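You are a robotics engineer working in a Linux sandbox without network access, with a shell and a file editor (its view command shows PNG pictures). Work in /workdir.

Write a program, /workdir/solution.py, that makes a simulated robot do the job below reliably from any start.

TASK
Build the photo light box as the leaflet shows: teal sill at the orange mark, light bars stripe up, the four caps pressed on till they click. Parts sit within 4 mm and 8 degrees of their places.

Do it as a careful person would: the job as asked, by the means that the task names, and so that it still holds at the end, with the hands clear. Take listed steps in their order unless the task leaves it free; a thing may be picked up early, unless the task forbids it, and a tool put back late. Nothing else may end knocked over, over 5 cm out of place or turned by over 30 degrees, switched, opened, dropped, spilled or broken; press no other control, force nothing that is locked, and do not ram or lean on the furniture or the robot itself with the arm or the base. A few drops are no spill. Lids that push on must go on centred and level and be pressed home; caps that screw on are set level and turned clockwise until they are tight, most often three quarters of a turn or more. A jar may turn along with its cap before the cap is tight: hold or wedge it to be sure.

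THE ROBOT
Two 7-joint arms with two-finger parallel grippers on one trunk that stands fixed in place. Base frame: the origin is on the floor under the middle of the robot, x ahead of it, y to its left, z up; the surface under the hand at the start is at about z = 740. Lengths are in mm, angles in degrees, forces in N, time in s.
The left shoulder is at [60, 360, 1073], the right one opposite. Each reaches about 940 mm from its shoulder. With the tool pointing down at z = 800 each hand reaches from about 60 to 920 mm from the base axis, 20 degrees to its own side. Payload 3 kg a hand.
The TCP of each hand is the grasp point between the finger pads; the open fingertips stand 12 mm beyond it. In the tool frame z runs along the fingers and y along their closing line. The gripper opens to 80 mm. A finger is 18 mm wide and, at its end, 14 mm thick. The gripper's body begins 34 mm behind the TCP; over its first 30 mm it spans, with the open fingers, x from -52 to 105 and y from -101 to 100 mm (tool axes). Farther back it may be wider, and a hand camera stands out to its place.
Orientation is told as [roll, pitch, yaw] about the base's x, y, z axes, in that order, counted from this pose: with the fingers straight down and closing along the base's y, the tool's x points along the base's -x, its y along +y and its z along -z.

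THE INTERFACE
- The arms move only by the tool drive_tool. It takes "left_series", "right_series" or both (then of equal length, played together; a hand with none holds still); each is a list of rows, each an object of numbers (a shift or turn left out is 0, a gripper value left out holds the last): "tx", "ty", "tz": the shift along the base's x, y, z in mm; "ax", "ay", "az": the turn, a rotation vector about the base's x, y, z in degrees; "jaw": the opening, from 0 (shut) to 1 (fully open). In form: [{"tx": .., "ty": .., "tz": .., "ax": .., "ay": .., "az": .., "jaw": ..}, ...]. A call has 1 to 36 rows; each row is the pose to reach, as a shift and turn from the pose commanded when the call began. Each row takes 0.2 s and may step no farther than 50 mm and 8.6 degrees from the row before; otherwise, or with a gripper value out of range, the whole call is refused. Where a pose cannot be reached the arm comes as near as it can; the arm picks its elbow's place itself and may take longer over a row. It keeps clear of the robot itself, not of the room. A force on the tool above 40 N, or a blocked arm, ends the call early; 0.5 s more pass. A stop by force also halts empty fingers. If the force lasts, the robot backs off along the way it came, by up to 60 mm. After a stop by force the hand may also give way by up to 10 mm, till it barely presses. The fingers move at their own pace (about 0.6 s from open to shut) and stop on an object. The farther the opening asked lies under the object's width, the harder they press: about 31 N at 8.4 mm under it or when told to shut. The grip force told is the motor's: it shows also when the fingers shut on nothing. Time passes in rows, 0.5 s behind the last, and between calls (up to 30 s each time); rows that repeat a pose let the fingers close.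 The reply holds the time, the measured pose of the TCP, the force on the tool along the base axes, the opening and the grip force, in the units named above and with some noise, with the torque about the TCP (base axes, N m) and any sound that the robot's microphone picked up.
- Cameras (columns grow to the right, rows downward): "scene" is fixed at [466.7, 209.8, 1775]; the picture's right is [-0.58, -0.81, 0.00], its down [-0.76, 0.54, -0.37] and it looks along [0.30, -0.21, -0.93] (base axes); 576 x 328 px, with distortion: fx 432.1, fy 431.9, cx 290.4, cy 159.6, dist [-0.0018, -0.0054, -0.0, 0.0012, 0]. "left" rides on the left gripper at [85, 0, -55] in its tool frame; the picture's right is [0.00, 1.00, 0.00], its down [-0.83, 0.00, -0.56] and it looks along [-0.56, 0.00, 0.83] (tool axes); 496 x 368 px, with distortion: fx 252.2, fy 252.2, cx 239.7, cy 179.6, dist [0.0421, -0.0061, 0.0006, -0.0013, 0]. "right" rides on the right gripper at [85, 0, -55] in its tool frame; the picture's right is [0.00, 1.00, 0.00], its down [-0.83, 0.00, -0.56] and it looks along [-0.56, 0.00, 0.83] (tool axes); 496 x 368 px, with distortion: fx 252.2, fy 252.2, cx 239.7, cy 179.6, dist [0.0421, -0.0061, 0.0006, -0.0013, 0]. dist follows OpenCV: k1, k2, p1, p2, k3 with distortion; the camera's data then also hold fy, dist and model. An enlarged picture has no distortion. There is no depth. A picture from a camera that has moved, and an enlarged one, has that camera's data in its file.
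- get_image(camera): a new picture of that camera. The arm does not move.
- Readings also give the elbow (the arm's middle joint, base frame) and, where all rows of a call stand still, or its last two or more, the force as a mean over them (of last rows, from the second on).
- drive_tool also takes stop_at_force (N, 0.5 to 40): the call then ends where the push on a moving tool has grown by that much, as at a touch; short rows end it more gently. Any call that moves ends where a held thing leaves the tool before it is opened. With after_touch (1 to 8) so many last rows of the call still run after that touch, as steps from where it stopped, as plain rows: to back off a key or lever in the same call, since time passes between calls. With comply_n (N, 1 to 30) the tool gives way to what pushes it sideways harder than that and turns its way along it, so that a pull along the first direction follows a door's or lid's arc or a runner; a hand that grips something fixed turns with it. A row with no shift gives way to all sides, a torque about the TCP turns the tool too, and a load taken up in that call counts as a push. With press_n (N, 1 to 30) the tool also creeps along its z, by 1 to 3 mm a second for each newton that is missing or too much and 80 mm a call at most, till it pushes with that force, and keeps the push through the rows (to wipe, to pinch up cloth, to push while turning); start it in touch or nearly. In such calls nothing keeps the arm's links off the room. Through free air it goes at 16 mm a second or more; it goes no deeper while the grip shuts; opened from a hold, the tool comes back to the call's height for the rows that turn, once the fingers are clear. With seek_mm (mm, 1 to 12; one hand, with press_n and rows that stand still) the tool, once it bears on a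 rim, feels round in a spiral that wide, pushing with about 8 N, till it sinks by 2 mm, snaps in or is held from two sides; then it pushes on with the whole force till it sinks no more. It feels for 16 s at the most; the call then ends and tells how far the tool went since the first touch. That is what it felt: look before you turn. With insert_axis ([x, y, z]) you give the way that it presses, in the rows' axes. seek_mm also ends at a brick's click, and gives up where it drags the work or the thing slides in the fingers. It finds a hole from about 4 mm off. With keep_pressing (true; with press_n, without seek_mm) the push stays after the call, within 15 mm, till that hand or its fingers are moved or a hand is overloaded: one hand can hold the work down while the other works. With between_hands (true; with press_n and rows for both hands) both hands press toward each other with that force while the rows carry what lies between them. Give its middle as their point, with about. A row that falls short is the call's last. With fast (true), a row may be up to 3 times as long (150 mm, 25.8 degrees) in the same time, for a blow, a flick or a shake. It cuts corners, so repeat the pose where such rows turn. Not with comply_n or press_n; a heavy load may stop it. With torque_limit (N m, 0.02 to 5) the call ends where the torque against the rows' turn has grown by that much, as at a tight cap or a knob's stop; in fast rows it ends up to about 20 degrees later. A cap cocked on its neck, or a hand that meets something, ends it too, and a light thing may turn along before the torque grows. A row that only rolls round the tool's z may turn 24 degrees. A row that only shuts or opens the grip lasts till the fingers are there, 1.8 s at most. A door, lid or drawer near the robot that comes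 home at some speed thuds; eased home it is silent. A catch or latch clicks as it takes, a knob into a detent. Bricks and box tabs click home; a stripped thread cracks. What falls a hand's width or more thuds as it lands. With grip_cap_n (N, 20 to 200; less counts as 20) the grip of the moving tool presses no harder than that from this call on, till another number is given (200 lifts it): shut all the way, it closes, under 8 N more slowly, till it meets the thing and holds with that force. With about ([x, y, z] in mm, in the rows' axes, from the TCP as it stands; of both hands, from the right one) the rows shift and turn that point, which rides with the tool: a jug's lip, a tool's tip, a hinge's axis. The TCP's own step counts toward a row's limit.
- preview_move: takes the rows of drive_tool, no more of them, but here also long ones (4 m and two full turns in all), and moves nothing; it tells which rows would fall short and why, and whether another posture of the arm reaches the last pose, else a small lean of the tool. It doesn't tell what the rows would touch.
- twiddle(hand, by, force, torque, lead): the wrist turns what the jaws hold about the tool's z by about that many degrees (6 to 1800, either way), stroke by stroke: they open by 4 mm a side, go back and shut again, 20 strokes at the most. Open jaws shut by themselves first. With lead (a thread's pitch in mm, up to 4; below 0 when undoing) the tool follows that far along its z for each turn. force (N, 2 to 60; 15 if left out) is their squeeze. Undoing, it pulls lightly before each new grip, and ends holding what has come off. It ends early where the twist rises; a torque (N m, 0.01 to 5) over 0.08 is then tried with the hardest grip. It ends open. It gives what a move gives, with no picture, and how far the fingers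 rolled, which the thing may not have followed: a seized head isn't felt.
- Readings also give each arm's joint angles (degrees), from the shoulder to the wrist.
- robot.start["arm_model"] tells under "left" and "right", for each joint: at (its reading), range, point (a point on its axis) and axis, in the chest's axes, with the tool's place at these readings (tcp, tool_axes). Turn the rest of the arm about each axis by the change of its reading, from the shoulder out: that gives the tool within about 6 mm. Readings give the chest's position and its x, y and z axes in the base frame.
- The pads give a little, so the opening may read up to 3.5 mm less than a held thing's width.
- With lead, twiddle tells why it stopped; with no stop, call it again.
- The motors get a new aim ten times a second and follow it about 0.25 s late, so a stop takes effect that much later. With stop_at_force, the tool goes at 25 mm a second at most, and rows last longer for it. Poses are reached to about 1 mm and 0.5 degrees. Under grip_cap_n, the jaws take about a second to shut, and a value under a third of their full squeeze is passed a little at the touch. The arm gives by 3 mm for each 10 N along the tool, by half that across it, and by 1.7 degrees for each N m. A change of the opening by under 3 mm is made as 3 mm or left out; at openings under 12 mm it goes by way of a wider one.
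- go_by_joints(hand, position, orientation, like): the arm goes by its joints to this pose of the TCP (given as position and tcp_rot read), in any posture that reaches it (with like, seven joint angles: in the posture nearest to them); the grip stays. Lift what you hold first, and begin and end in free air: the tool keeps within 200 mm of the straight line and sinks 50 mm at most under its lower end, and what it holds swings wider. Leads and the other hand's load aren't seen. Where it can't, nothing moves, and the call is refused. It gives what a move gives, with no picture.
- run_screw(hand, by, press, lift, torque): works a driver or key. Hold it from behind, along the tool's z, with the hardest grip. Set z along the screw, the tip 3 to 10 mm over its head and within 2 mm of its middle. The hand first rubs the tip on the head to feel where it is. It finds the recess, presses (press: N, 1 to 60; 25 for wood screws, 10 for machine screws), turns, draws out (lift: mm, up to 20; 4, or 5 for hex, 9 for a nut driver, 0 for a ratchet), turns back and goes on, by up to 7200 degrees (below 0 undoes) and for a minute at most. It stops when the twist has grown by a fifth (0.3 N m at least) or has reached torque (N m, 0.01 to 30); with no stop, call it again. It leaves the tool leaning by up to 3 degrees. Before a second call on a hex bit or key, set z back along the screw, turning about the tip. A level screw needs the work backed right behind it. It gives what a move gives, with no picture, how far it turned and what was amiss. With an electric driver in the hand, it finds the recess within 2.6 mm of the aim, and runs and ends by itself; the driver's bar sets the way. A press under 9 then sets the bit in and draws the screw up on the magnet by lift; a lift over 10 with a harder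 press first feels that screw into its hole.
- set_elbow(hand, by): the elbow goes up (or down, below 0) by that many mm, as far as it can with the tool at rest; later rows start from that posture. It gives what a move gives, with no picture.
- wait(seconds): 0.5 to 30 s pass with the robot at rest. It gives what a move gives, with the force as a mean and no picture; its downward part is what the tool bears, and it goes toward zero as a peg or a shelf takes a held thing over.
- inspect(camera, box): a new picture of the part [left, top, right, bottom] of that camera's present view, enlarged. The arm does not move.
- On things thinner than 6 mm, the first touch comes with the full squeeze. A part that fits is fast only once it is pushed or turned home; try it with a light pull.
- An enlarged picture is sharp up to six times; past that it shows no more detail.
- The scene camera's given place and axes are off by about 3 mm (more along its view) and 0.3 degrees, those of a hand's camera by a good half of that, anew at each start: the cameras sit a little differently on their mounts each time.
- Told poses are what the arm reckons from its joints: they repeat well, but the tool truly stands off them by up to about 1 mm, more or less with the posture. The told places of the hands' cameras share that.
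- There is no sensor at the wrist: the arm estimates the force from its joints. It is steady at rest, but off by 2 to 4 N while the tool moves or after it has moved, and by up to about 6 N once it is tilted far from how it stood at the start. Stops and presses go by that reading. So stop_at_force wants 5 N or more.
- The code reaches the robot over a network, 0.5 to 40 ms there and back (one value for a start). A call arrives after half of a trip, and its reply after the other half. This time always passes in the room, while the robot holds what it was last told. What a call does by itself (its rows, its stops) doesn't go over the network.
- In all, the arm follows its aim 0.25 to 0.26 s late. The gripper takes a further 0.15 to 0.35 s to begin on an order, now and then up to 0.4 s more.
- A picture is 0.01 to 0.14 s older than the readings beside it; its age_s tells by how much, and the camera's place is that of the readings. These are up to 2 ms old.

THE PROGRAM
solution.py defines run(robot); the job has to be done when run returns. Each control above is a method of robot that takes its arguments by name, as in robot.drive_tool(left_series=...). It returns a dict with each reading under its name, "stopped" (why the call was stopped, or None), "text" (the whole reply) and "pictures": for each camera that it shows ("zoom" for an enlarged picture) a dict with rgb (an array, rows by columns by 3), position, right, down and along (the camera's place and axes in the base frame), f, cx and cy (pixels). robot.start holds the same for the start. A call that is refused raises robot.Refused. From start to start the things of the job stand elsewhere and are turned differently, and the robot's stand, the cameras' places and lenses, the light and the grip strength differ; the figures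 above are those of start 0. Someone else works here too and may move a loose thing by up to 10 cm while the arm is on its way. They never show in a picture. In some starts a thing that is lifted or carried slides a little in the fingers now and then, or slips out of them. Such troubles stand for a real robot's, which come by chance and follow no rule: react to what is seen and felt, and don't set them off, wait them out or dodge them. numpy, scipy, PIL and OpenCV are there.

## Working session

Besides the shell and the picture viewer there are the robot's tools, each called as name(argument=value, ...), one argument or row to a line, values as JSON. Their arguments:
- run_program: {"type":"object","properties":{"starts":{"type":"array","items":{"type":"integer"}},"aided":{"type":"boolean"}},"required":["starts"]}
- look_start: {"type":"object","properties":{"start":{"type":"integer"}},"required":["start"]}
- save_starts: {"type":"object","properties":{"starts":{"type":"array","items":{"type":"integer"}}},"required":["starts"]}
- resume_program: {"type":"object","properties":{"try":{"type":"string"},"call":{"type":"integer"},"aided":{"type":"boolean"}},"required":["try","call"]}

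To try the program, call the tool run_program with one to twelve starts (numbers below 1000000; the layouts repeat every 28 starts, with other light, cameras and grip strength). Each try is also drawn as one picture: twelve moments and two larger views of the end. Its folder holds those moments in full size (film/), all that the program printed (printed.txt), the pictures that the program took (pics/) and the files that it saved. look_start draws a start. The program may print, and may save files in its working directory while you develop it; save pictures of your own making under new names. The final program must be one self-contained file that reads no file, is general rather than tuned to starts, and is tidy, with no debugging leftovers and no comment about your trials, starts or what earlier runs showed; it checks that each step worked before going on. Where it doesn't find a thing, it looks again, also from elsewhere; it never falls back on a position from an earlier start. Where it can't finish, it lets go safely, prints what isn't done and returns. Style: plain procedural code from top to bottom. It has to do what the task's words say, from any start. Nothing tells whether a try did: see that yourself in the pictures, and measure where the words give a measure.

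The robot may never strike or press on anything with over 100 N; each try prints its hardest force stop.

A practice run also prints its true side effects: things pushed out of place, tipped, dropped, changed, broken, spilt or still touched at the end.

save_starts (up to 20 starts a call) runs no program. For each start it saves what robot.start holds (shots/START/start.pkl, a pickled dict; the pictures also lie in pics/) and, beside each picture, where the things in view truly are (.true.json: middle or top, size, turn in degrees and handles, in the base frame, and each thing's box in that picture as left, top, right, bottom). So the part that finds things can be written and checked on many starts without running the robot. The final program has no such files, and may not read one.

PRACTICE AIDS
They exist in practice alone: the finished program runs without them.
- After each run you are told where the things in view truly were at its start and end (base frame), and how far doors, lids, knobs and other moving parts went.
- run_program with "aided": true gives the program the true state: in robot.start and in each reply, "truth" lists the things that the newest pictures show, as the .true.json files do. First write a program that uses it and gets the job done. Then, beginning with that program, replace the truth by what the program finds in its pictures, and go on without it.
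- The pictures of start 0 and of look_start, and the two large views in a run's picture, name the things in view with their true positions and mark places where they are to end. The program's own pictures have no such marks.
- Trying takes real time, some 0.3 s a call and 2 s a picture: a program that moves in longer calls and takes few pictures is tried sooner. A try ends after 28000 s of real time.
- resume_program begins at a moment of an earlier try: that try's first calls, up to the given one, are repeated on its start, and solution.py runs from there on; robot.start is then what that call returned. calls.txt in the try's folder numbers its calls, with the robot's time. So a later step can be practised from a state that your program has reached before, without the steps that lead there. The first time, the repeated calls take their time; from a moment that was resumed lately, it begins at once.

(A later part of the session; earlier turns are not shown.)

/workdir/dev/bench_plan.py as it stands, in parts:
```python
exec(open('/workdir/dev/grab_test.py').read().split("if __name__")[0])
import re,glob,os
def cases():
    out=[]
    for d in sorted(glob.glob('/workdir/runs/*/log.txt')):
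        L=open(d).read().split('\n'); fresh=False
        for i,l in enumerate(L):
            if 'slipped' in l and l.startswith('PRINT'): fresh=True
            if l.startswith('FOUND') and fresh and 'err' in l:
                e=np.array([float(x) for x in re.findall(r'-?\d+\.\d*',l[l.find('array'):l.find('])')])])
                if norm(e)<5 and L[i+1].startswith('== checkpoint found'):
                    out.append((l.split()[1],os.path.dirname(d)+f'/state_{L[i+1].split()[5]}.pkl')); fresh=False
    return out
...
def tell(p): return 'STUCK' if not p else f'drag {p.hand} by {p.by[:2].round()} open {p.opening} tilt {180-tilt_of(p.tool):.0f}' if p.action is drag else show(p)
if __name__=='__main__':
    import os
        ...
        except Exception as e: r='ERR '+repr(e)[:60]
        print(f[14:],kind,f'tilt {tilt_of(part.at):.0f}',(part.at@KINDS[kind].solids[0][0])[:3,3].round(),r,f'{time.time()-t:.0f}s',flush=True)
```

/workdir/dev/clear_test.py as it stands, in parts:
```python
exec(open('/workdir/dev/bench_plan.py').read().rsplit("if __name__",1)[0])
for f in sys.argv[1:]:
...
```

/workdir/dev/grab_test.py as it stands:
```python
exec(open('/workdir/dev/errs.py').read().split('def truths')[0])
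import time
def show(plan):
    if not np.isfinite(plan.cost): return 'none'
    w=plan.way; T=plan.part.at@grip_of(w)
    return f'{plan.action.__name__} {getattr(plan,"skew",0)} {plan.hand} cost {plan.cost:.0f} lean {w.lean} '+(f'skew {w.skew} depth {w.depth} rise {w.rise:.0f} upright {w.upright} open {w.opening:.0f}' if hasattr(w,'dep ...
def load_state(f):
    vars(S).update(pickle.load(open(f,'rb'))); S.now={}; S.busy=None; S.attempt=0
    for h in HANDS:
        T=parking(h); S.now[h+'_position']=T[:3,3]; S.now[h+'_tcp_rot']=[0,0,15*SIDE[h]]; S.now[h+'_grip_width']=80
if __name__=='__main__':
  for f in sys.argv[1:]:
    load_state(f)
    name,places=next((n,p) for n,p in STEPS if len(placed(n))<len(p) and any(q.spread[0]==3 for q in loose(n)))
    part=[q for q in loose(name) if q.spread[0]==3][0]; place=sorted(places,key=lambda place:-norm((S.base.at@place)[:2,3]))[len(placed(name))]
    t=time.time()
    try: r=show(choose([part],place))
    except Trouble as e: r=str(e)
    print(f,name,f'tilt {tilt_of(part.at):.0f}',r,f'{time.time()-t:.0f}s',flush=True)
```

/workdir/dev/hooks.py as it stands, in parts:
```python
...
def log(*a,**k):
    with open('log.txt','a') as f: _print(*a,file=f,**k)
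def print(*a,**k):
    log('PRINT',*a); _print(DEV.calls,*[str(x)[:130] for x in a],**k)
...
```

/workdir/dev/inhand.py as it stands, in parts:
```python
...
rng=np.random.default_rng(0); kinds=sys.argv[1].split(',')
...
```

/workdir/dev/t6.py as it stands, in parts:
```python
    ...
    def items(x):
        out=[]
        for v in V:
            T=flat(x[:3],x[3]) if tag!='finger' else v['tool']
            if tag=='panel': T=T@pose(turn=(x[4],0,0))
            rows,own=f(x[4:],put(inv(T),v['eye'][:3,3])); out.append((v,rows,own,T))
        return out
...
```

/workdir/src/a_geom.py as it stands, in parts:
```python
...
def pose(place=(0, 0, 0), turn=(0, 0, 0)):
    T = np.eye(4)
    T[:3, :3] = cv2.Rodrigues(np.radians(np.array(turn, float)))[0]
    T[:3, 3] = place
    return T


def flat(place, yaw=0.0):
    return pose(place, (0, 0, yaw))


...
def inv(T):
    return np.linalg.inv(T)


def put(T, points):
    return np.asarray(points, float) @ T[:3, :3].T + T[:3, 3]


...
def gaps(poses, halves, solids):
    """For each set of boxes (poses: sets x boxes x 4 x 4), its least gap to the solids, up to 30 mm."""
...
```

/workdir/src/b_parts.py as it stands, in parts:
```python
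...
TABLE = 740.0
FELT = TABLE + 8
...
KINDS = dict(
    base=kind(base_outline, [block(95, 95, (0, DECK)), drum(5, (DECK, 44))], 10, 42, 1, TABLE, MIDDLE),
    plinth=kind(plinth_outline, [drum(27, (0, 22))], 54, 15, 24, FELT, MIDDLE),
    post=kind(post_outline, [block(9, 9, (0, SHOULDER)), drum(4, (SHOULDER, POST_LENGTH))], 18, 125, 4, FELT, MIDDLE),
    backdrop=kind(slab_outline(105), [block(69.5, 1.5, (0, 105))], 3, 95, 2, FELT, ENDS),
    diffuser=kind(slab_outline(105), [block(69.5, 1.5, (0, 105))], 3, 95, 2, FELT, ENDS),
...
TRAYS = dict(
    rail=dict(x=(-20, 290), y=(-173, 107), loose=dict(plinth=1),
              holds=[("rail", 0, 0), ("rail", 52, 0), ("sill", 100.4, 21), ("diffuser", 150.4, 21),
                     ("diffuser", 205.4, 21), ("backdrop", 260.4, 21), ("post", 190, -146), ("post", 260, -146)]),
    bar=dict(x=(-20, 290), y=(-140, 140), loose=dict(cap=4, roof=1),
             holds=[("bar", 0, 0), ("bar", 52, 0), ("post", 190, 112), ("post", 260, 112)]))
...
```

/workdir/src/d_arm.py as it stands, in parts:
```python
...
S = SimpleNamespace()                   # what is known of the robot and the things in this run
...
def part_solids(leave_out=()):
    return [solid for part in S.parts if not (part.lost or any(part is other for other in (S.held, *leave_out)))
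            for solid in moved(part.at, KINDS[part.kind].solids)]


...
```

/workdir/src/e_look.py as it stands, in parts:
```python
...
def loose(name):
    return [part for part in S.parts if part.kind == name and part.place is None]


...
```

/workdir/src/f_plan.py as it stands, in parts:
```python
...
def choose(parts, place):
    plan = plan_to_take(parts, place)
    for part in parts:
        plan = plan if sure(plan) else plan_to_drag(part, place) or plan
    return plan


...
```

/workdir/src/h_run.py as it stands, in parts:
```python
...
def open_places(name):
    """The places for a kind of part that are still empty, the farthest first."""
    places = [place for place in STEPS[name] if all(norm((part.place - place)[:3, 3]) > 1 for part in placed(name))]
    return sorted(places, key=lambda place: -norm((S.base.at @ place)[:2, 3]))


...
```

```bash
cd /workdir && (OMP_NUM_THREADS=1 timeout 570 python3 dev/bench_plan.py cap,plinth > o1.txt 2>&1 &  OMP_NUM_THREADS=1 timeout 570 python3 dev/bench_plan.py rail,bar,roof > o2.txt 2>&1; wait); cut -c1-130 o1.txt; grep -c . o2.txt; grep "STUCK\|ERR" o2.txt; cp o1.txt dev/old_c.txt; cp o2.txt dev/old_r.txt
```

```text
021_start0/state_110.pkl plinth tilt 180 [719. 118. 758.] fetch 0 left cost 43 lean 180  tooltilt 0 0s
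021_start2/state_119.pkl plinth tilt 0 [696.  71. 761.] fetch 0 right cost 1 lean 0  tooltilt 0 0s
021_start2/state_1179.pkl cap tilt 0 [ 805. -266.  756.] fetch 0 right cost 7 lean 0  tooltilt 0 0s
021_start3/state_170.pkl plinth tilt 35 [672.  44. 773.] fetch 0 left cost 2 lean 0  tooltilt 35 0s
021_start5/state_97.pkl plinth tilt 179 [502. 493. 759.] fetch 0 left cost 6 lean -135  tooltilt 44 0s
021_start6/state_124.pkl plinth tilt 165 [697.  31. 787.] fetch 0 right cost 4 lean -135  tooltilt 50 0s
037_start140/state_109.pkl plinth tilt 0 [685.  47. 783.] fetch 0 left cost 0 lean 0  tooltilt 0 0s
037_start141/state_121.pkl plinth tilt 0 [695. 134. 759.] fetch 0 left cost 1 lean -10  tooltilt 10 0s
037_start143/state_117.pkl plinth tilt 0 [610. -28. 784.] fetch 0 left cost 0 lean 0  tooltilt 0 0s
037_start144/state_118.pkl plinth tilt 12 [570.  94. 758.] fetch 0 right cost 2 lean 10  tooltilt 2 0s
037_start145/state_103.pkl plinth tilt 0 [520. 486. 760.] fetch 0 left cost 1 lean -10  tooltilt 10 0s
037_start145/state_1006.pkl cap tilt 0 [800. 279. 757.] fetch 0 left cost 13 lean 30  tooltilt 30 0s
053_start233/state_142.pkl plinth tilt 0 [603. -50. 784.] fetch 0 left cost 1 lean 0  tooltilt 0 0s
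44
037_start143/state_660.pkl rail tilt 15 [666.  47. 750.] STUCK 16s
```

```bash
cd /workdir && cat > dev/cap_mc.py <<'EOF'
exec(open('/workdir/dev/bench_plan.py').read().rsplit("if __name__",1)[0])
def cap_cases(run,n,kind='cap'):
    L=[l.split() for l in open(run+'/log.txt') if l.startswith('== checkpoint')]
    i=[k for k,l in enumerate(L) if l[2]==kind]; rng=np.random.default_rng(int(run.split('start')[-1]))
    for c in range(n):
        k=rng.choice(i)
        while L[k-1][2] in('lost','found'): k-=1
        f=f'{run}/state_{L[k-1][4]}.pkl'; load_state(f); S.held=None
        place=open_places(kind)[0]; part=choose(loose(kind),place).part
        mid,half,_=KINDS[kind].solids[0]; a=part.at[:3,3].copy(); b=(S.base.at@place)[:3,3]
        way=rng.choice([0,90,90,180]); part.lost=True
        while True:
            p=a+(b-a)*rng.uniform(0,0.8)+rng.normal(size=3)*45; T=flat((p[0],p[1],0),rng.uniform(0,360))@pose(turn=(0,way,0))
            ext=np.abs(T[2,:3])@half
            if np.abs(put(inv(S.base.at),p)[:2]).max()<95: continue
            for z in (TABLE,FELT+0.5):
                T[2,3]=z+ext+0.1
                if gaps(T[None,None],half[None]*(0.9,0.9,1),S.furniture[:-1]+part_solids())[0]>-0.3: break
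            else: continue
            ontray=any((np.abs(put(inv(t),p)[:2]-[np.mean(TRAYS[n]['x']),np.mean(TRAYS[n]['y'])])<[155,140]).all() for n,t in S.trays.items())
            al=put(inv(S.bench),p)[0]
            if (z>TABLE)==ontray and S.front-30<al<S.back+30: break
        part.at=T@inv(mid); part.lost=False; part.spread=np.array([3,3,2,2,2,0.])
        yield f,c,way,part,place
if __name__=='__main__':
    only=os.environ.get('ONLY'); kind=os.environ.get('KIND','cap')
    for run in sys.argv[2:]:
        for f,c,way,part,place in cap_cases(run,int(sys.argv[1]),kind):
            tag=f'{run.split("start")[-1]}.{c}'
            if only and tag not in only.split(): continue
            t=time.time(); r=tell(choose([part],place)); m=part.at@KINDS[kind].solids[0][0]
            q=put(inv(S.base.at),m[:3,3]); 
            print(tag,way,m[:3,3].round(),'off box',round(np.abs(q[:2]).max()-95),r,f'{time.time()-t:.0f}s',flush=True)
            if r=='STUCK': pickle.dump({k:v for k,v in vars(S).items() if k!='now'},open(f'/tmp/{kind}_{tag}.pkl','wb'))
EOF
export OMP_NUM_THREADS=1; (timeout 570 python3 dev/cap_mc.py 20 runs/054_start23[4-8] > o1.txt 2>&1 & timeout 570 python3 dev/cap_mc.py 20 runs/054_start239 runs/054_start24[0-3] > o2.txt 2>&1; wait); cat o1.txt o2.txt > dev/cap_old.txt; wc -l dev/cap_old.txt; grep -c drag dev/cap_old.txt; grep "STUCK\|drag" dev/cap_old.txt
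```

```text
200 dev/cap_old.txt
57
234.0 180 [ 660. -111.  747.] off box 11 drag right by [-42. -17.] open 80 tilt 52 6s
234.2 90 [770. -15. 749.] off box 27 STUCK 3s
234.4 90 [ 729. -109.  749.] off box 12 STUCK 5s
234.5 90 [728. -85. 749.] off box 5 STUCK 4s
234.6 90 [ 674. -130.  749.] off box 26 drag right by [-42. -17.] open 80 tilt 18 5s
234.9 90 [ 685. -111.  749.] off box 4 STUCK 4s
234.10 180 [ 662. -119.  747.] off box 18 drag right by [-45.   4.] open 0 tilt 36 5s
234.11 90 [ 783. -123.  749.] off box 68 drag right by [-42.  17.] open 80 tilt 18 5s
234.12 90 [ 702. -121.  749.] off box 9 drag right by [-32. -32.] open 80 tilt 52 5s
234.13 90 [587. -95. 749.] off box 15 STUCK 7s
234.14 90 [736. -88. 749.] off box 14 STUCK 4s
234.16 90 [808. -69. 749.] off box 78 drag right by [-32. -32.] open 80 tilt 18 3s
234.17 90 [ 642. -112.  749.] off box 16 drag right by [-42. -17.] open 0 tilt 36 5s
234.19 180 [ 764. -100.  747.] off box 43 STUCK 5s
235.4 90 [ 611. -192.  749.] off box 2 STUCK 4s
235.9 180 [ 740. -264.  747.] off box 82 drag right by [-41.  19.] open 0 tilt 0 3s
235.11 90 [ 652. -212.  749.] off box 25 drag right by [-74. -31.] open 0 tilt 36 5s
235.12 90 [ 824. -124.  749.] off box 71 drag right by [ -0. -80.] open 80 tilt 18 3s
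235.13 90 [ 719. -236.  749.] off box 52 STUCK 9s
235.18 0 [ 699. -273.  747.] off box 89 drag right by [-44.   7.] open 0 tilt 0 3s
235.19 90 [761. -91. 749.] off box 10 STUCK 3s
236.0 180 [ 752. -418.  747.] off box 333 drag right by [-36. -27.] open 0 tilt 0 2s
236.1 0 [ 698. -102.  747.] off box 13 drag right by [-41. -19.] open 0 tilt 52 5s
236.2 90 [ 744. -120.  749.] off box 36 STUCK 6s
236.3 0 [ 666. -134.  747.] off box 41 drag right by [-45.   0.] open 0 tilt 18 5s
236.4 90 [ 763. -127.  749.] off box 45 drag right by [-42. -17.] open 0 tilt 0 3s
236.6 90 [ 727. -116.  749.] off box 30 STUCK 6s
236.9 0 [810. -22. 747.] off box 59 STUCK 2s
236.10 90 [ 742. -107.  749.] off box 23 STUCK 6s
236.11 90 [ 599. -119.  749.] off box 17 drag left by [-42. -17.] open 80 tilt 18 5s
236.12 0 [ 628. -113.  747.] off box 15 drag right by [-74. -30.] open 80 tilt 36 6s
236.13 180 [ 695. -127.  747.] off box 37 drag right by [-45.   2.] open 0 tilt 18 4s
236.17 90 [ 692. -106.  749.] off box 16 drag right by [-42. -17.] open 0 tilt 36 4s
236.18 90 [ 745. -108.  749.] off box 25 drag right by [42. 17.] open 80 tilt 18 5s
236.19 90 [697. -99. 749.] off box 10 STUCK 5s
237.1 90 [ 731. -120.  749.] off box 3 STUCK 3s
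237.2 90 [ 648. -232.  749.] off box 53 drag right by [-80.  -0.] open 0 tilt 0 4s
237.3 0 [ 726. -195.  747.] off box 11 drag right by [-26. -37.] open 80 tilt 36 4s
237.4 90 [ 739. -209.  749.] off box 26 drag right by [42. 17.] open 0 tilt 18 8s
237.6 90 [ 754. -234.  749.] off box 45 drag right by [-45.  -0.] open 0 tilt 18 3s
237.7 180 [ 741. -142.  747.] off box 16 STUCK 3s
237.8 90 [ 675. -201.  749.] off box 17 drag right by [80. -0.] open 80 tilt 52 8s
237.9 0 [779. -28. 747.] off box 34 STUCK 3s
237.10 90 [520. -98. 749.] off box 19 STUCK 4s
237.11 0 [819. -56. 747.] off box 79 STUCK 3s
237.13 90 [ 764. -191.  749.] off box 48 drag right by [ 74. -31.] open 80 tilt 18 7s
237.14 180 [ 591. -233.  747.] off box 64 drag right by [-37.  25.] open 0 tilt 0 4s
237.15 90 [ 616. -194.  749.] off box 21 STUCK 8s
237.16 90 [ 586. -223.  749.] off box 55 STUCK 9s
237.19 90 [ 576. -187.  749.] off box 21 STUCK 8s
238.1 90 [ 611. -131.  749.] off box 26 drag left by [-17. -42.] open 80 tilt 18 6s
238.8 90 [ 730. -185.  749.] off box 99 drag right by [-42. -17.] open 0 tilt 0 3s
238.10 180 [ 790. -126.  747.] off box 51 drag right by [-32. -32.] open 0 tilt 18 3s
238.17 180 [ 756. -128.  747.] off box 47 drag right by [-41. -19.] open 0 tilt 18 3s
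238.19 90 [ 632. -131.  749.] off box 30 drag right by [-74. -31.] open 80 tilt 18 7s
239.0 0 [ 701. -164.  747.] off box 7 STUCK 5s
239.1 90 [ 617. -201.  749.] off box 33 STUCK 8s
239.3 180 [ 701. -209.  747.] off box 52 drag right by [-43.  14.] open 0 tilt 18 4s
239.5 90 [ 698. -168.  749.] off box 10 drag right by [-42. -17.] open 0 tilt 52 4s
239.6 0 [ 740. -161.  747.] off box 9 STUCK 4s
239.10 90 [ 710. -179.  749.] off box 22 drag right by [120.  -0.] open 0 tilt 36 8s
239.13 0 [ 619. -185.  747.] off box 18 drag right by [-44.  -9.] open 0 tilt 36 6s
239.14 180 [ 559. -147.  747.] off box 12 STUCK 5s
239.17 90 [ 750. -168.  749.] off box 17 drag right by [80. -0.] open 80 tilt 18 6s
239.18 90 [ 658. -195.  749.] off box 32 STUCK 6s
239.19 0 [ 794. -128.  747.] off box 34 drag right by [ -9. -44.] open 80 tilt 52 3s
240.0 90 [ 668. -203.  749.] off box 9 drag right by [-42. -17.] open 80 tilt 52 4s
240.1 90 [ 737. -192.  749.] off box 17 drag right by [-17. -42.] open 80 tilt 36 3s
240.4 90 [766. -87. 749.] off box 19 STUCK 3s
240.5 90 [ 681. -203.  749.] off box 6 STUCK 4s
240.6 90 [ 598. -185.  749.] off box 9 drag right by [ -46. -111.] open 80 tilt 52 7s
240.9 180 [ 541. -119.  747.] off box 1 STUCK 6s
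240.12 90 [ 653. -208.  749.] off box 18 drag right by [ 32. -32.] open 0 tilt 36 8s
240.14 90 [ 604. -197.  749.] off box 20 STUCK 9s
240.15 0 [ 620. -185.  747.] off box 3 STUCK 5s
240.16 90 [ 673. -257.  749.] off box 60 drag right by [111.  46.] open 0 tilt 18 9s
240.18 180 [ 702. -264.  747.] off box 59 drag right by [-43.  12.] open 0 tilt 0 3s
241.0 0 [ 753. -176.  747.] off box 20 drag right by [-39. -22.] open 80 tilt 36 4s
241.3 0 [ 729. -237.  747.] off box 75 drag right by [-44.  11.] open 0 tilt 18 4s
241.4 90 [ 650. -178.  749.] off box 3 STUCK 4s
241.12 90 [ 672. -234.  749.] off box 62 STUCK 9s
241.13 90 [ 573. -151.  749.] off box 1 STUCK 5s
241.15 90 [ 589. -205.  749.] off box 19 STUCK 7s
241.19 90 [757. -38. 749.] off box 10 STUCK 3s
242.0 0 [ 676. -142.  747.] off box 61 drag right by [-43.  14.] open 0 tilt 0 6s
242.1 90 [766. -94. 749.] off box 23 STUCK 6s
242.2 180 [787. -22. 747.] off box 7 STUCK 3s
242.3 180 [686. -87. 747.] off box 7 STUCK 4s
242.5 90 [775. -88. 749.] off box 17 drag right by [-42. -17.] open 80 tilt 18 3s
242.6 0 [751. -80. 747.] off box 8 STUCK 4s
242.9 0 [793. -34. 747.] off box 11 STUCK 3s
242.12 90 [ 675. -118.  749.] off box 38 STUCK 7s
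242.13 90 [733. -81. 749.] off box 7 STUCK 3s
242.14 180 [699. -87. 747.] off box 9 STUCK 4s
242.15 90 [814. -68. 749.] off box 29 STUCK 3s
242.16 0 [ 867. -112.  747.] off box 77 drag right by [-44.   7.] open 80 tilt 18 1s
242.17 90 [760. -79. 749.] off box 7 STUCK 3s
243.0 90 [543. -95. 749.] off box 10 STUCK 5s
243.1 90 [ 710. -153.  749.] off box 22 drag right by [80.  0.] open 0 tilt 36 6s
243.2 0 [ 733. -171.  747.] off box 37 drag right by [-43.  15.] open 0 tilt 18 4s
243.4 90 [ 661. -127.  749.] off box 3 STUCK 4s
243.5 180 [ 778. -154.  747.] off box 41 STUCK 6s
243.7 0 [ 767. -122.  747.] off box 26 drag right by [-24. -38.] open 0 tilt 36 3s
243.8 90 [ 824. -147.  749.] off box 85 drag right by [-42. -17.] open 0 tilt 18 2s
243.10 180 [ 748. -161.  747.] off box 25 STUCK 7s
243.11 90 [ 694. -137.  749.] off box 8 drag right by [-42. -17.] open 80 tilt 52 4s
243.12 90 [ 767. -120.  749.] off box 25 drag right by [-17. -42.] open 80 tilt 18 3s
243.14 0 [ 678. -132.  747.] off box 6 STUCK 5s
243.15 180 [ 664. -125.  747.] off box 1 STUCK 5s
243.16 90 [ 787. -167.  749.] off box 51 drag right by [-17.  42.] open 80 tilt 18 5s
243.17 0 [771. -58. 747.] off box 20 STUCK 3s
243.19 90 [ 722. -162.  749.] off box 29 drag right by [45. -0.] open 0 tilt 18 5s
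```

```bash
cd /workdir && wc -l src/*.py && cat src/a_doc.py src/a_geom.py src/b_parts.py
```

```text
    10 src/a_doc.py
   120 src/a_geom.py
   170 src/b_parts.py
   141 src/c_fit.py
   299 src/d_arm.py
   344 src/e_look.py
   212 src/e_lost.py
   335 src/f_plan.py
   516 src/g_build.py
   136 src/h_run.py
  2283 total
"""Builds the photo light box in the order of its leaflet.

The hands' cameras first find the base, its orange mark and the two trays. Then, part by part: a hand and a grip
are chosen, the part is measured from close by and taken, measured again between the fingers, lowered into its
place under a force limit and checked by sight. Caps are pressed till they click. A part that has been moved or
has slipped out is looked for, stood up again if need be, and put in afresh.

Lengths are in mm, angles in degrees, forces in N.
"""

from itertools import product
from types import SimpleNamespace

import cv2
import numpy as np
from scipy.optimize import least_squares
from scipy.spatial.transform import Rotation

# ---------------------------------------------------------------- poses and solids
# A pose is a 4 x 4 matrix. A solid is (pose of its middle, half sizes, whether it is round).

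UP = np.array([0.0, 0.0, 1.0])


def pose(place=(0, 0, 0), turn=(0, 0, 0)):
    T = np.eye(4)
    T[:3, :3] = cv2.Rodrigues(np.radians(np.array(turn, float)))[0]
    T[:3, 3] = place
    return T


def flat(place, yaw=0.0):
    return pose(place, (0, 0, yaw))


def spun(yaw):
    return flat((0, 0, 0), yaw)


def raised(T, height, way=UP):
    T = np.array(T)
    T[..., :3, 3] += height * way
    return T


def inv(T):
    return np.linalg.inv(T)


def put(T, points):
    return np.asarray(points, float) @ T[:3, :3].T + T[:3, 3]


def turn_of(T):
    return Rotation.from_matrix(T[:3, :3]).as_rotvec(degrees=True)


def yaw_of(T):
    return np.degrees(np.arctan2(T[1, 0], T[0, 0]))


def tilt_of(T):
    return np.degrees(np.arccos(np.clip(T[2, 2], -1, 1)))


def norm(v):
    return np.linalg.norm(v, axis=-1)


def unit(v):
    return v / np.maximum(norm(v), 1e-9)[..., None]


def dot(a, b):
    return (a * b).sum(-1, keepdims=True)


def wrap(angle):
    return (angle + 180) % 360 - 180


def block(x, y, z):
    """A box from its three ranges; a single number stands for a range about zero."""
    ends = np.array([(-r, r) if np.isscalar(r) else sorted(r) for r in (x, y, z)], float)
    return pose(ends.mean(1)), (ends[:, 1] - ends[:, 0]) / 2, False


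def drum(radius, z):
    return block(radius, radius, z)[:2] + (True,)


def moved(T, solids):
    return [(T @ at, half, is_round) for at, half, is_round in solids]


def gaps(poses, halves, solids):
    """For each set of boxes (poses: sets x boxes x 4 x 4), its least gap to the solids, up to 30 mm."""
    least = np.full(len(poses), 30.0)
    if not solids:
        return least
    others, sizes = np.array([s[0] for s in solids]), np.array([s[1] for s in solids])
    extent = np.einsum("pbij,bj->pbi", np.abs(poses[..., :3, :3]), halves)[:, :, None]
    extent = extent + np.einsum("sij,sj->si", np.abs(others[:, :3, :3]), sizes)
    apart = poses[:, :, None, :3, 3] - others[:, :3, 3]
    p, b, s = np.nonzero((np.abs(apart) - extent).max(-1) < 30)
    mine, theirs = poses[p, b, :3, :3].transpose(0, 2, 1), others[s, :3, :3].transpose(0, 2, 1)
    axes = np.concatenate([mine, theirs, np.cross(mine[:, :, None], theirs[:, None]).reshape(-1, 9, 3)], 1)
    axes = axes / np.maximum(norm(axes), 1e-3)[..., None]
    gap = np.abs(axes @ apart[p, b, s][..., None]) - np.abs(axes @ mine.transpose(0, 2, 1)) @ halves[b][..., None]
    gap -= np.abs(axes @ theirs.transpose(0, 2, 1)) @ sizes[s][..., None]
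    np.minimum.at(least, p, gap[..., 0].max(1, initial=-99))
    return least


def hidden(eye, points, solids, grow):
    """Which of the points lie behind one of the solids, grown by that much."""
    out = np.zeros(len(points), bool)
    for at, half, is_round in solids:
        start = (eye - at[:3, 3]) @ at[:3, :3]
        way = (points - eye) @ at[:3, :3] + 1e-9
        ends = np.stack([(-half - grow - start) / way, (half + grow - start) / way])
        enter, leave = ends.min(0).max(1), ends.max(0).min(1)
        if is_round:
            a, b = (way[:, :2] ** 2).sum(1), way[:, :2] @ start[:2]
            root = np.sqrt(np.maximum(b * b - a * (start[:2] @ start[:2] - (half[0] + grow) ** 2), 0))
            enter, leave = np.maximum(enter, (-b - root) / a), np.minimum(leave, (-b + root) / a)
        out |= np.maximum(enter, 0) < np.minimum(leave, 1)
    return out


# ---------------------------------------------------------------- the kit
# Each part has its origin in the middle of its underside, z up and x along its length. An outline gives,
# for an eye in that frame, rows of (edge point, edge direction) and the solids that may hide them.

TABLE = 740.0
FELT = TABLE + 8
DECK = 32.0             # the top of the base
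PITCH = 75.0            # from the middle of the base to a socket, along each side
SHOULDER = 131.7        # the length of a post without its pin
POST_LENGTH = 159.0
SOCKET_DEPTH = 26.0
POST_TOP = DECK - SOCKET_DEPTH + SHOULDER
SIGNS = (-1, 1)


def line(a, b, count):
    a, b = np.array(a, float), np.array(b, float)
    return np.c_[a + (b - a) * (np.arange(count)[:, None] + 0.5) / count, np.tile(unit(b - a), (count, 1))]


def rectangle(x, y, z, counts, trim, middle=(0, 0)):
    rows = np.vstack([line((trim - x, s * y, z), (x - trim, s * y, z), counts[0]) for s in SIGNS]
                     + [line((s * x, trim - y, z), (s * x, y - trim, z), counts[1]) for s in SIGNS])
    return rows + np.r_[middle, 0, 0, 0, 0]


def ring(radius, z, count, x=0.0):
    t = np.arange(count) * 2 * np.pi / count
    return np.c_[x + radius * np.cos(t), radius * np.sin(t), np.full(count, z), -np.sin(t), np.cos(t), 0 * t]


def flanks(radius, z, count, eye):
    """The two lines along which the eye sees an upright cylinder end."""
    angles = np.arctan2(eye[1], eye[0]) + np.arccos(radius / max(norm(eye[:2]), radius)) * np.array(SIGNS)
    return np.vstack([line((x, y, z[0]), (x, y, z[1]), count)
                      for x, y in zip(radius * np.cos(angles), radius * np.sin(angles))])


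def all_round(rows):
    return np.vstack([np.c_[put(T, rows[:, :3]), put(T, rows[:, 3:])]
                      for T in (spun(yaw) for yaw in (0, 90, 180, 270))])


def fixed(rows, solids=()):
    return lambda eye: (np.vstack(rows), solids)


def facing(rim, eye):
    """Which points of a rectangle about the origin lie over a side that the eye sees."""
    return dot(rim[:, :2] * (1 - np.abs(rim[:, 3:5])), eye[:2] - rim[:, :2])[:, 0] > 0


SOCKET_EDGES = rectangle(9.5, 9.5, DECK, (8, 8), 1.2, (PITCH, PITCH))
BASE_EDGES = [all_round(SOCKET_EDGES), line((-87.1, -48, DECK), (-87.1, 48, DECK), 20),
              *(line((-93.5, s * 49.75, DECK), (-88, s * 49.75, DECK), 3) for s in SIGNS)]
POST_EDGES = all_round(np.vstack(
    [line((9, 9, 3), (9, 9, SHOULDER - 2), 30), line((4.5, -1.8, SHOULDER), (4.5, 1.8, SHOULDER), 3)]
    + [rows for s in SIGNS for rows in (line((9, s * 2.3, 3), (9, s * 2.3, SHOULDER - 2), 16),
                                        line((9, s * 2.8, SHOULDER), (9, s * 8.5, SHOULDER), 5),
                                        line((5, s * 2.3, SHOULDER), (8.5, s * 2.3, SHOULDER), 3),
                                        line((9, s * 2.8, 0), (9, s * 8.5, 0), 6))]))
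POST_BODY = [block((i * 2.3, i * 9), (j * 2.3, j * 9), (0, SHOULDER)) for i in SIGNS for j in SIGNS] + [
    block(4.5, 4.5, (0, SHOULDER)), drum(4, (SHOULDER, POST_LENGTH - 2.3))]


def base_outline(eye):
    rim = rectangle(95, 95, DECK, (36, 36), 9)
    return np.vstack(BASE_EDGES + [rim[~facing(rim, eye)]]), ()


def pin_outline(eye):
    return np.vstack([ring(1.75, POST_LENGTH, 8), ring(4, POST_LENGTH - 2.3, 20),
                      flanks(4, (SHOULDER + 2, POST_LENGTH - 3), 9, eye)]), POST_BODY


def post_outline(eye):
    return np.vstack([POST_EDGES, pin_outline(eye)[0]]), POST_BODY


def round_outline(radius, top_radius, foot, rim, top, hole=4.5):
    return lambda eye: (np.vstack([ring(top_radius, top, 36), ring(radius, rim, 36), ring(radius, foot, 36),
                                   ring(hole, foot, 24), flanks(radius, (foot + 1, rim - 1), 6, eye)]),
                        [drum(radius, (foot, rim))])


def slab_outline(height):
    return fixed([rectangle(69.45, 1.5, z, (24, 30), 0.4) for z in (0, height)]
                 + [line((i * 69.45, j * 1.5, 1), (i * 69.45, j * 1.5, height - 1), 14) for i in SIGNS for j in SIGNS],
                 [block(69.45, 1.5, (0, height))])


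def beam_outline(height, above=(), below=()):
    """The edges of the face that the eye sees, with the marks on it; from the side, also the other face's near edge."""
    def outline(eye):
        z, marks = (height, above) if eye[2] > height / 2 else (0, below)
        rows = [rectangle(87, 11, z, (36, 8), 4), ring(4.7, z, 20, PITCH), ring(4.7, z, 20, -PITCH), *marks]
        if abs(eye[1]) > 1.5 * abs(eye[2]):
            rows.append(line((-83, 11 * np.sign(eye[1]), height - z), (83, 11 * np.sign(eye[1]), height - z), 36))
        return np.vstack(rows), ()
    return outline


def plinth_outline(eye):
    rows = [ring(24, 22, 48), ring(26, 22, 48), ring(27, 0, 48), flanks(27, (1, 20), 6, eye)]
    return np.vstack(rows), [drum(26.8, (0, 21))]


def roof_outline(eye):
    rows, knob = round_outline(11, 9.1, 14, 23.7, 26)(eye)
    rim = rectangle(84, 62, 8, (30, 24), 2)
    rim[facing(rim, eye), 2] = 5
    return np.vstack([rim, rows[36:]]), knob


def kind(outline, solids, width, grip_height, turns, rest, tips):
    """width and grip_height: where the pads take it; turns: how many turns about z look alike;
    rest: its height on the tray; tips: its points that have to meet something."""
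    return SimpleNamespace(outline=outline, solids=solids, width=width, grip_height=grip_height, turns=turns,
                           rest=rest, tips=np.array(tips, float))


MIDDLE, ENDS, HOLES = [(0, 0, 0)], [(-69.5, 0, 0), (69.5, 0, 0)], [(-PITCH, 0, 0), (PITCH, 0, 0)]
KINDS = dict(
    base=kind(base_outline, [block(95, 95, (0, DECK)), drum(5, (DECK, 44))], 10, 42, 1, TABLE, MIDDLE),
    plinth=kind(plinth_outline, [drum(27, (0, 22))], 54, 15, 24, FELT, MIDDLE),
    post=kind(post_outline, [block(9, 9, (0, SHOULDER)), drum(4, (SHOULDER, POST_LENGTH))], 18, 125, 4, FELT, MIDDLE),
    backdrop=kind(slab_outline(105), [block(69.5, 1.5, (0, 105))], 3, 95, 2, FELT, ENDS),
    diffuser=kind(slab_outline(105), [block(69.5, 1.5, (0, 105))], 3, 95, 2, FELT, ENDS),
    sill=kind(slab_outline(28), [block(69.5, 1.5, (0, 28))], 3, 19, 2, FELT, ENDS),
    rail=kind(beam_outline(8), [block(87, 11, (0, 8))], 22, 4, 2, FELT + 8, HOLES),
    bar=kind(beam_outline(10, [rectangle(40.1, 3, 10, (16, 4), 0.7)], [rectangle(58, 6, 0, (20, 4), 0.7)]),
             [block(87, 11, (0, 10))], 22, 5, 2, FELT + 8, HOLES),
    cap=kind(round_outline(9, 7, 0.2, 12, 14), [drum(9, (0, 14))], 18, 10, 24, FELT, MIDDLE),
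    roof=kind(roof_outline, [block(84, 62, (5, 8)), drum(11, (8, 26))], 22, 20, 2, FELT,
              [(-84, 0, 0), (84, 0, 0)]))
PANELS = ("backdrop", "diffuser")
SLABS = PANELS + ("sill",)
BEAMS = ("rail", "bar")

# The two trays, each named for the parts in its first two rests. x runs from the first rest to the back.
TRAYS = dict(
    rail=dict(x=(-20, 290), y=(-173, 107), loose=dict(plinth=1),
              holds=[("rail", 0, 0), ("rail", 52, 0), ("sill", 100.4, 21), ("diffuser", 150.4, 21),
                     ("diffuser", 205.4, 21), ("backdrop", 260.4, 21), ("post", 190, -146), ("post", 260, -146)]),
    bar=dict(x=(-20, 290), y=(-140, 140), loose=dict(cap=4, roof=1),
             holds=[("bar", 0, 0), ("bar", 52, 0), ("post", 190, 112), ("post", 260, 112)]))


def holder_solids(name):
    if name == "post":
        return [block(15, 15, (0, 17))]
    if name in SLABS:
        return [block((s * 38, s * 53), 8, (0, 11)) for s in SIGNS]
    return [block((s * 38, s * 54), 10, (0, 8)) for s in SIGNS]


# The leaflet's steps: each kind of part and its places. The base's x runs from the orange mark to the back.
CORNERS = [(i * PITCH, j * PITCH) for i in SIGNS for j in SIGNS]
STEPS = dict(plinth=[flat((0, 0, DECK))],
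             post=[flat((x, y, DECK - SOCKET_DEPTH)) for x, y in CORNERS],
             backdrop=[flat((PITCH, 0, DECK), 90)],
             diffuser=[flat((0, s * PITCH, DECK)) for s in SIGNS],
             sill=[flat((-PITCH, 0, DECK), 90)],
             rail=[flat((0, s * PITCH, POST_TOP)) for s in SIGNS],
             bar=[flat((s * PITCH, 0, POST_TOP + 8), 90) for s in SIGNS],
             cap=[flat((x, y, POST_TOP + 18)) for x, y in CORNERS],
             roof=[flat((0, 0, POST_TOP + 3), 90)])
LATEST = dict(plinth="backdrop", backdrop="rail", diffuser="rail")     # the step before which such a part has to be in
```

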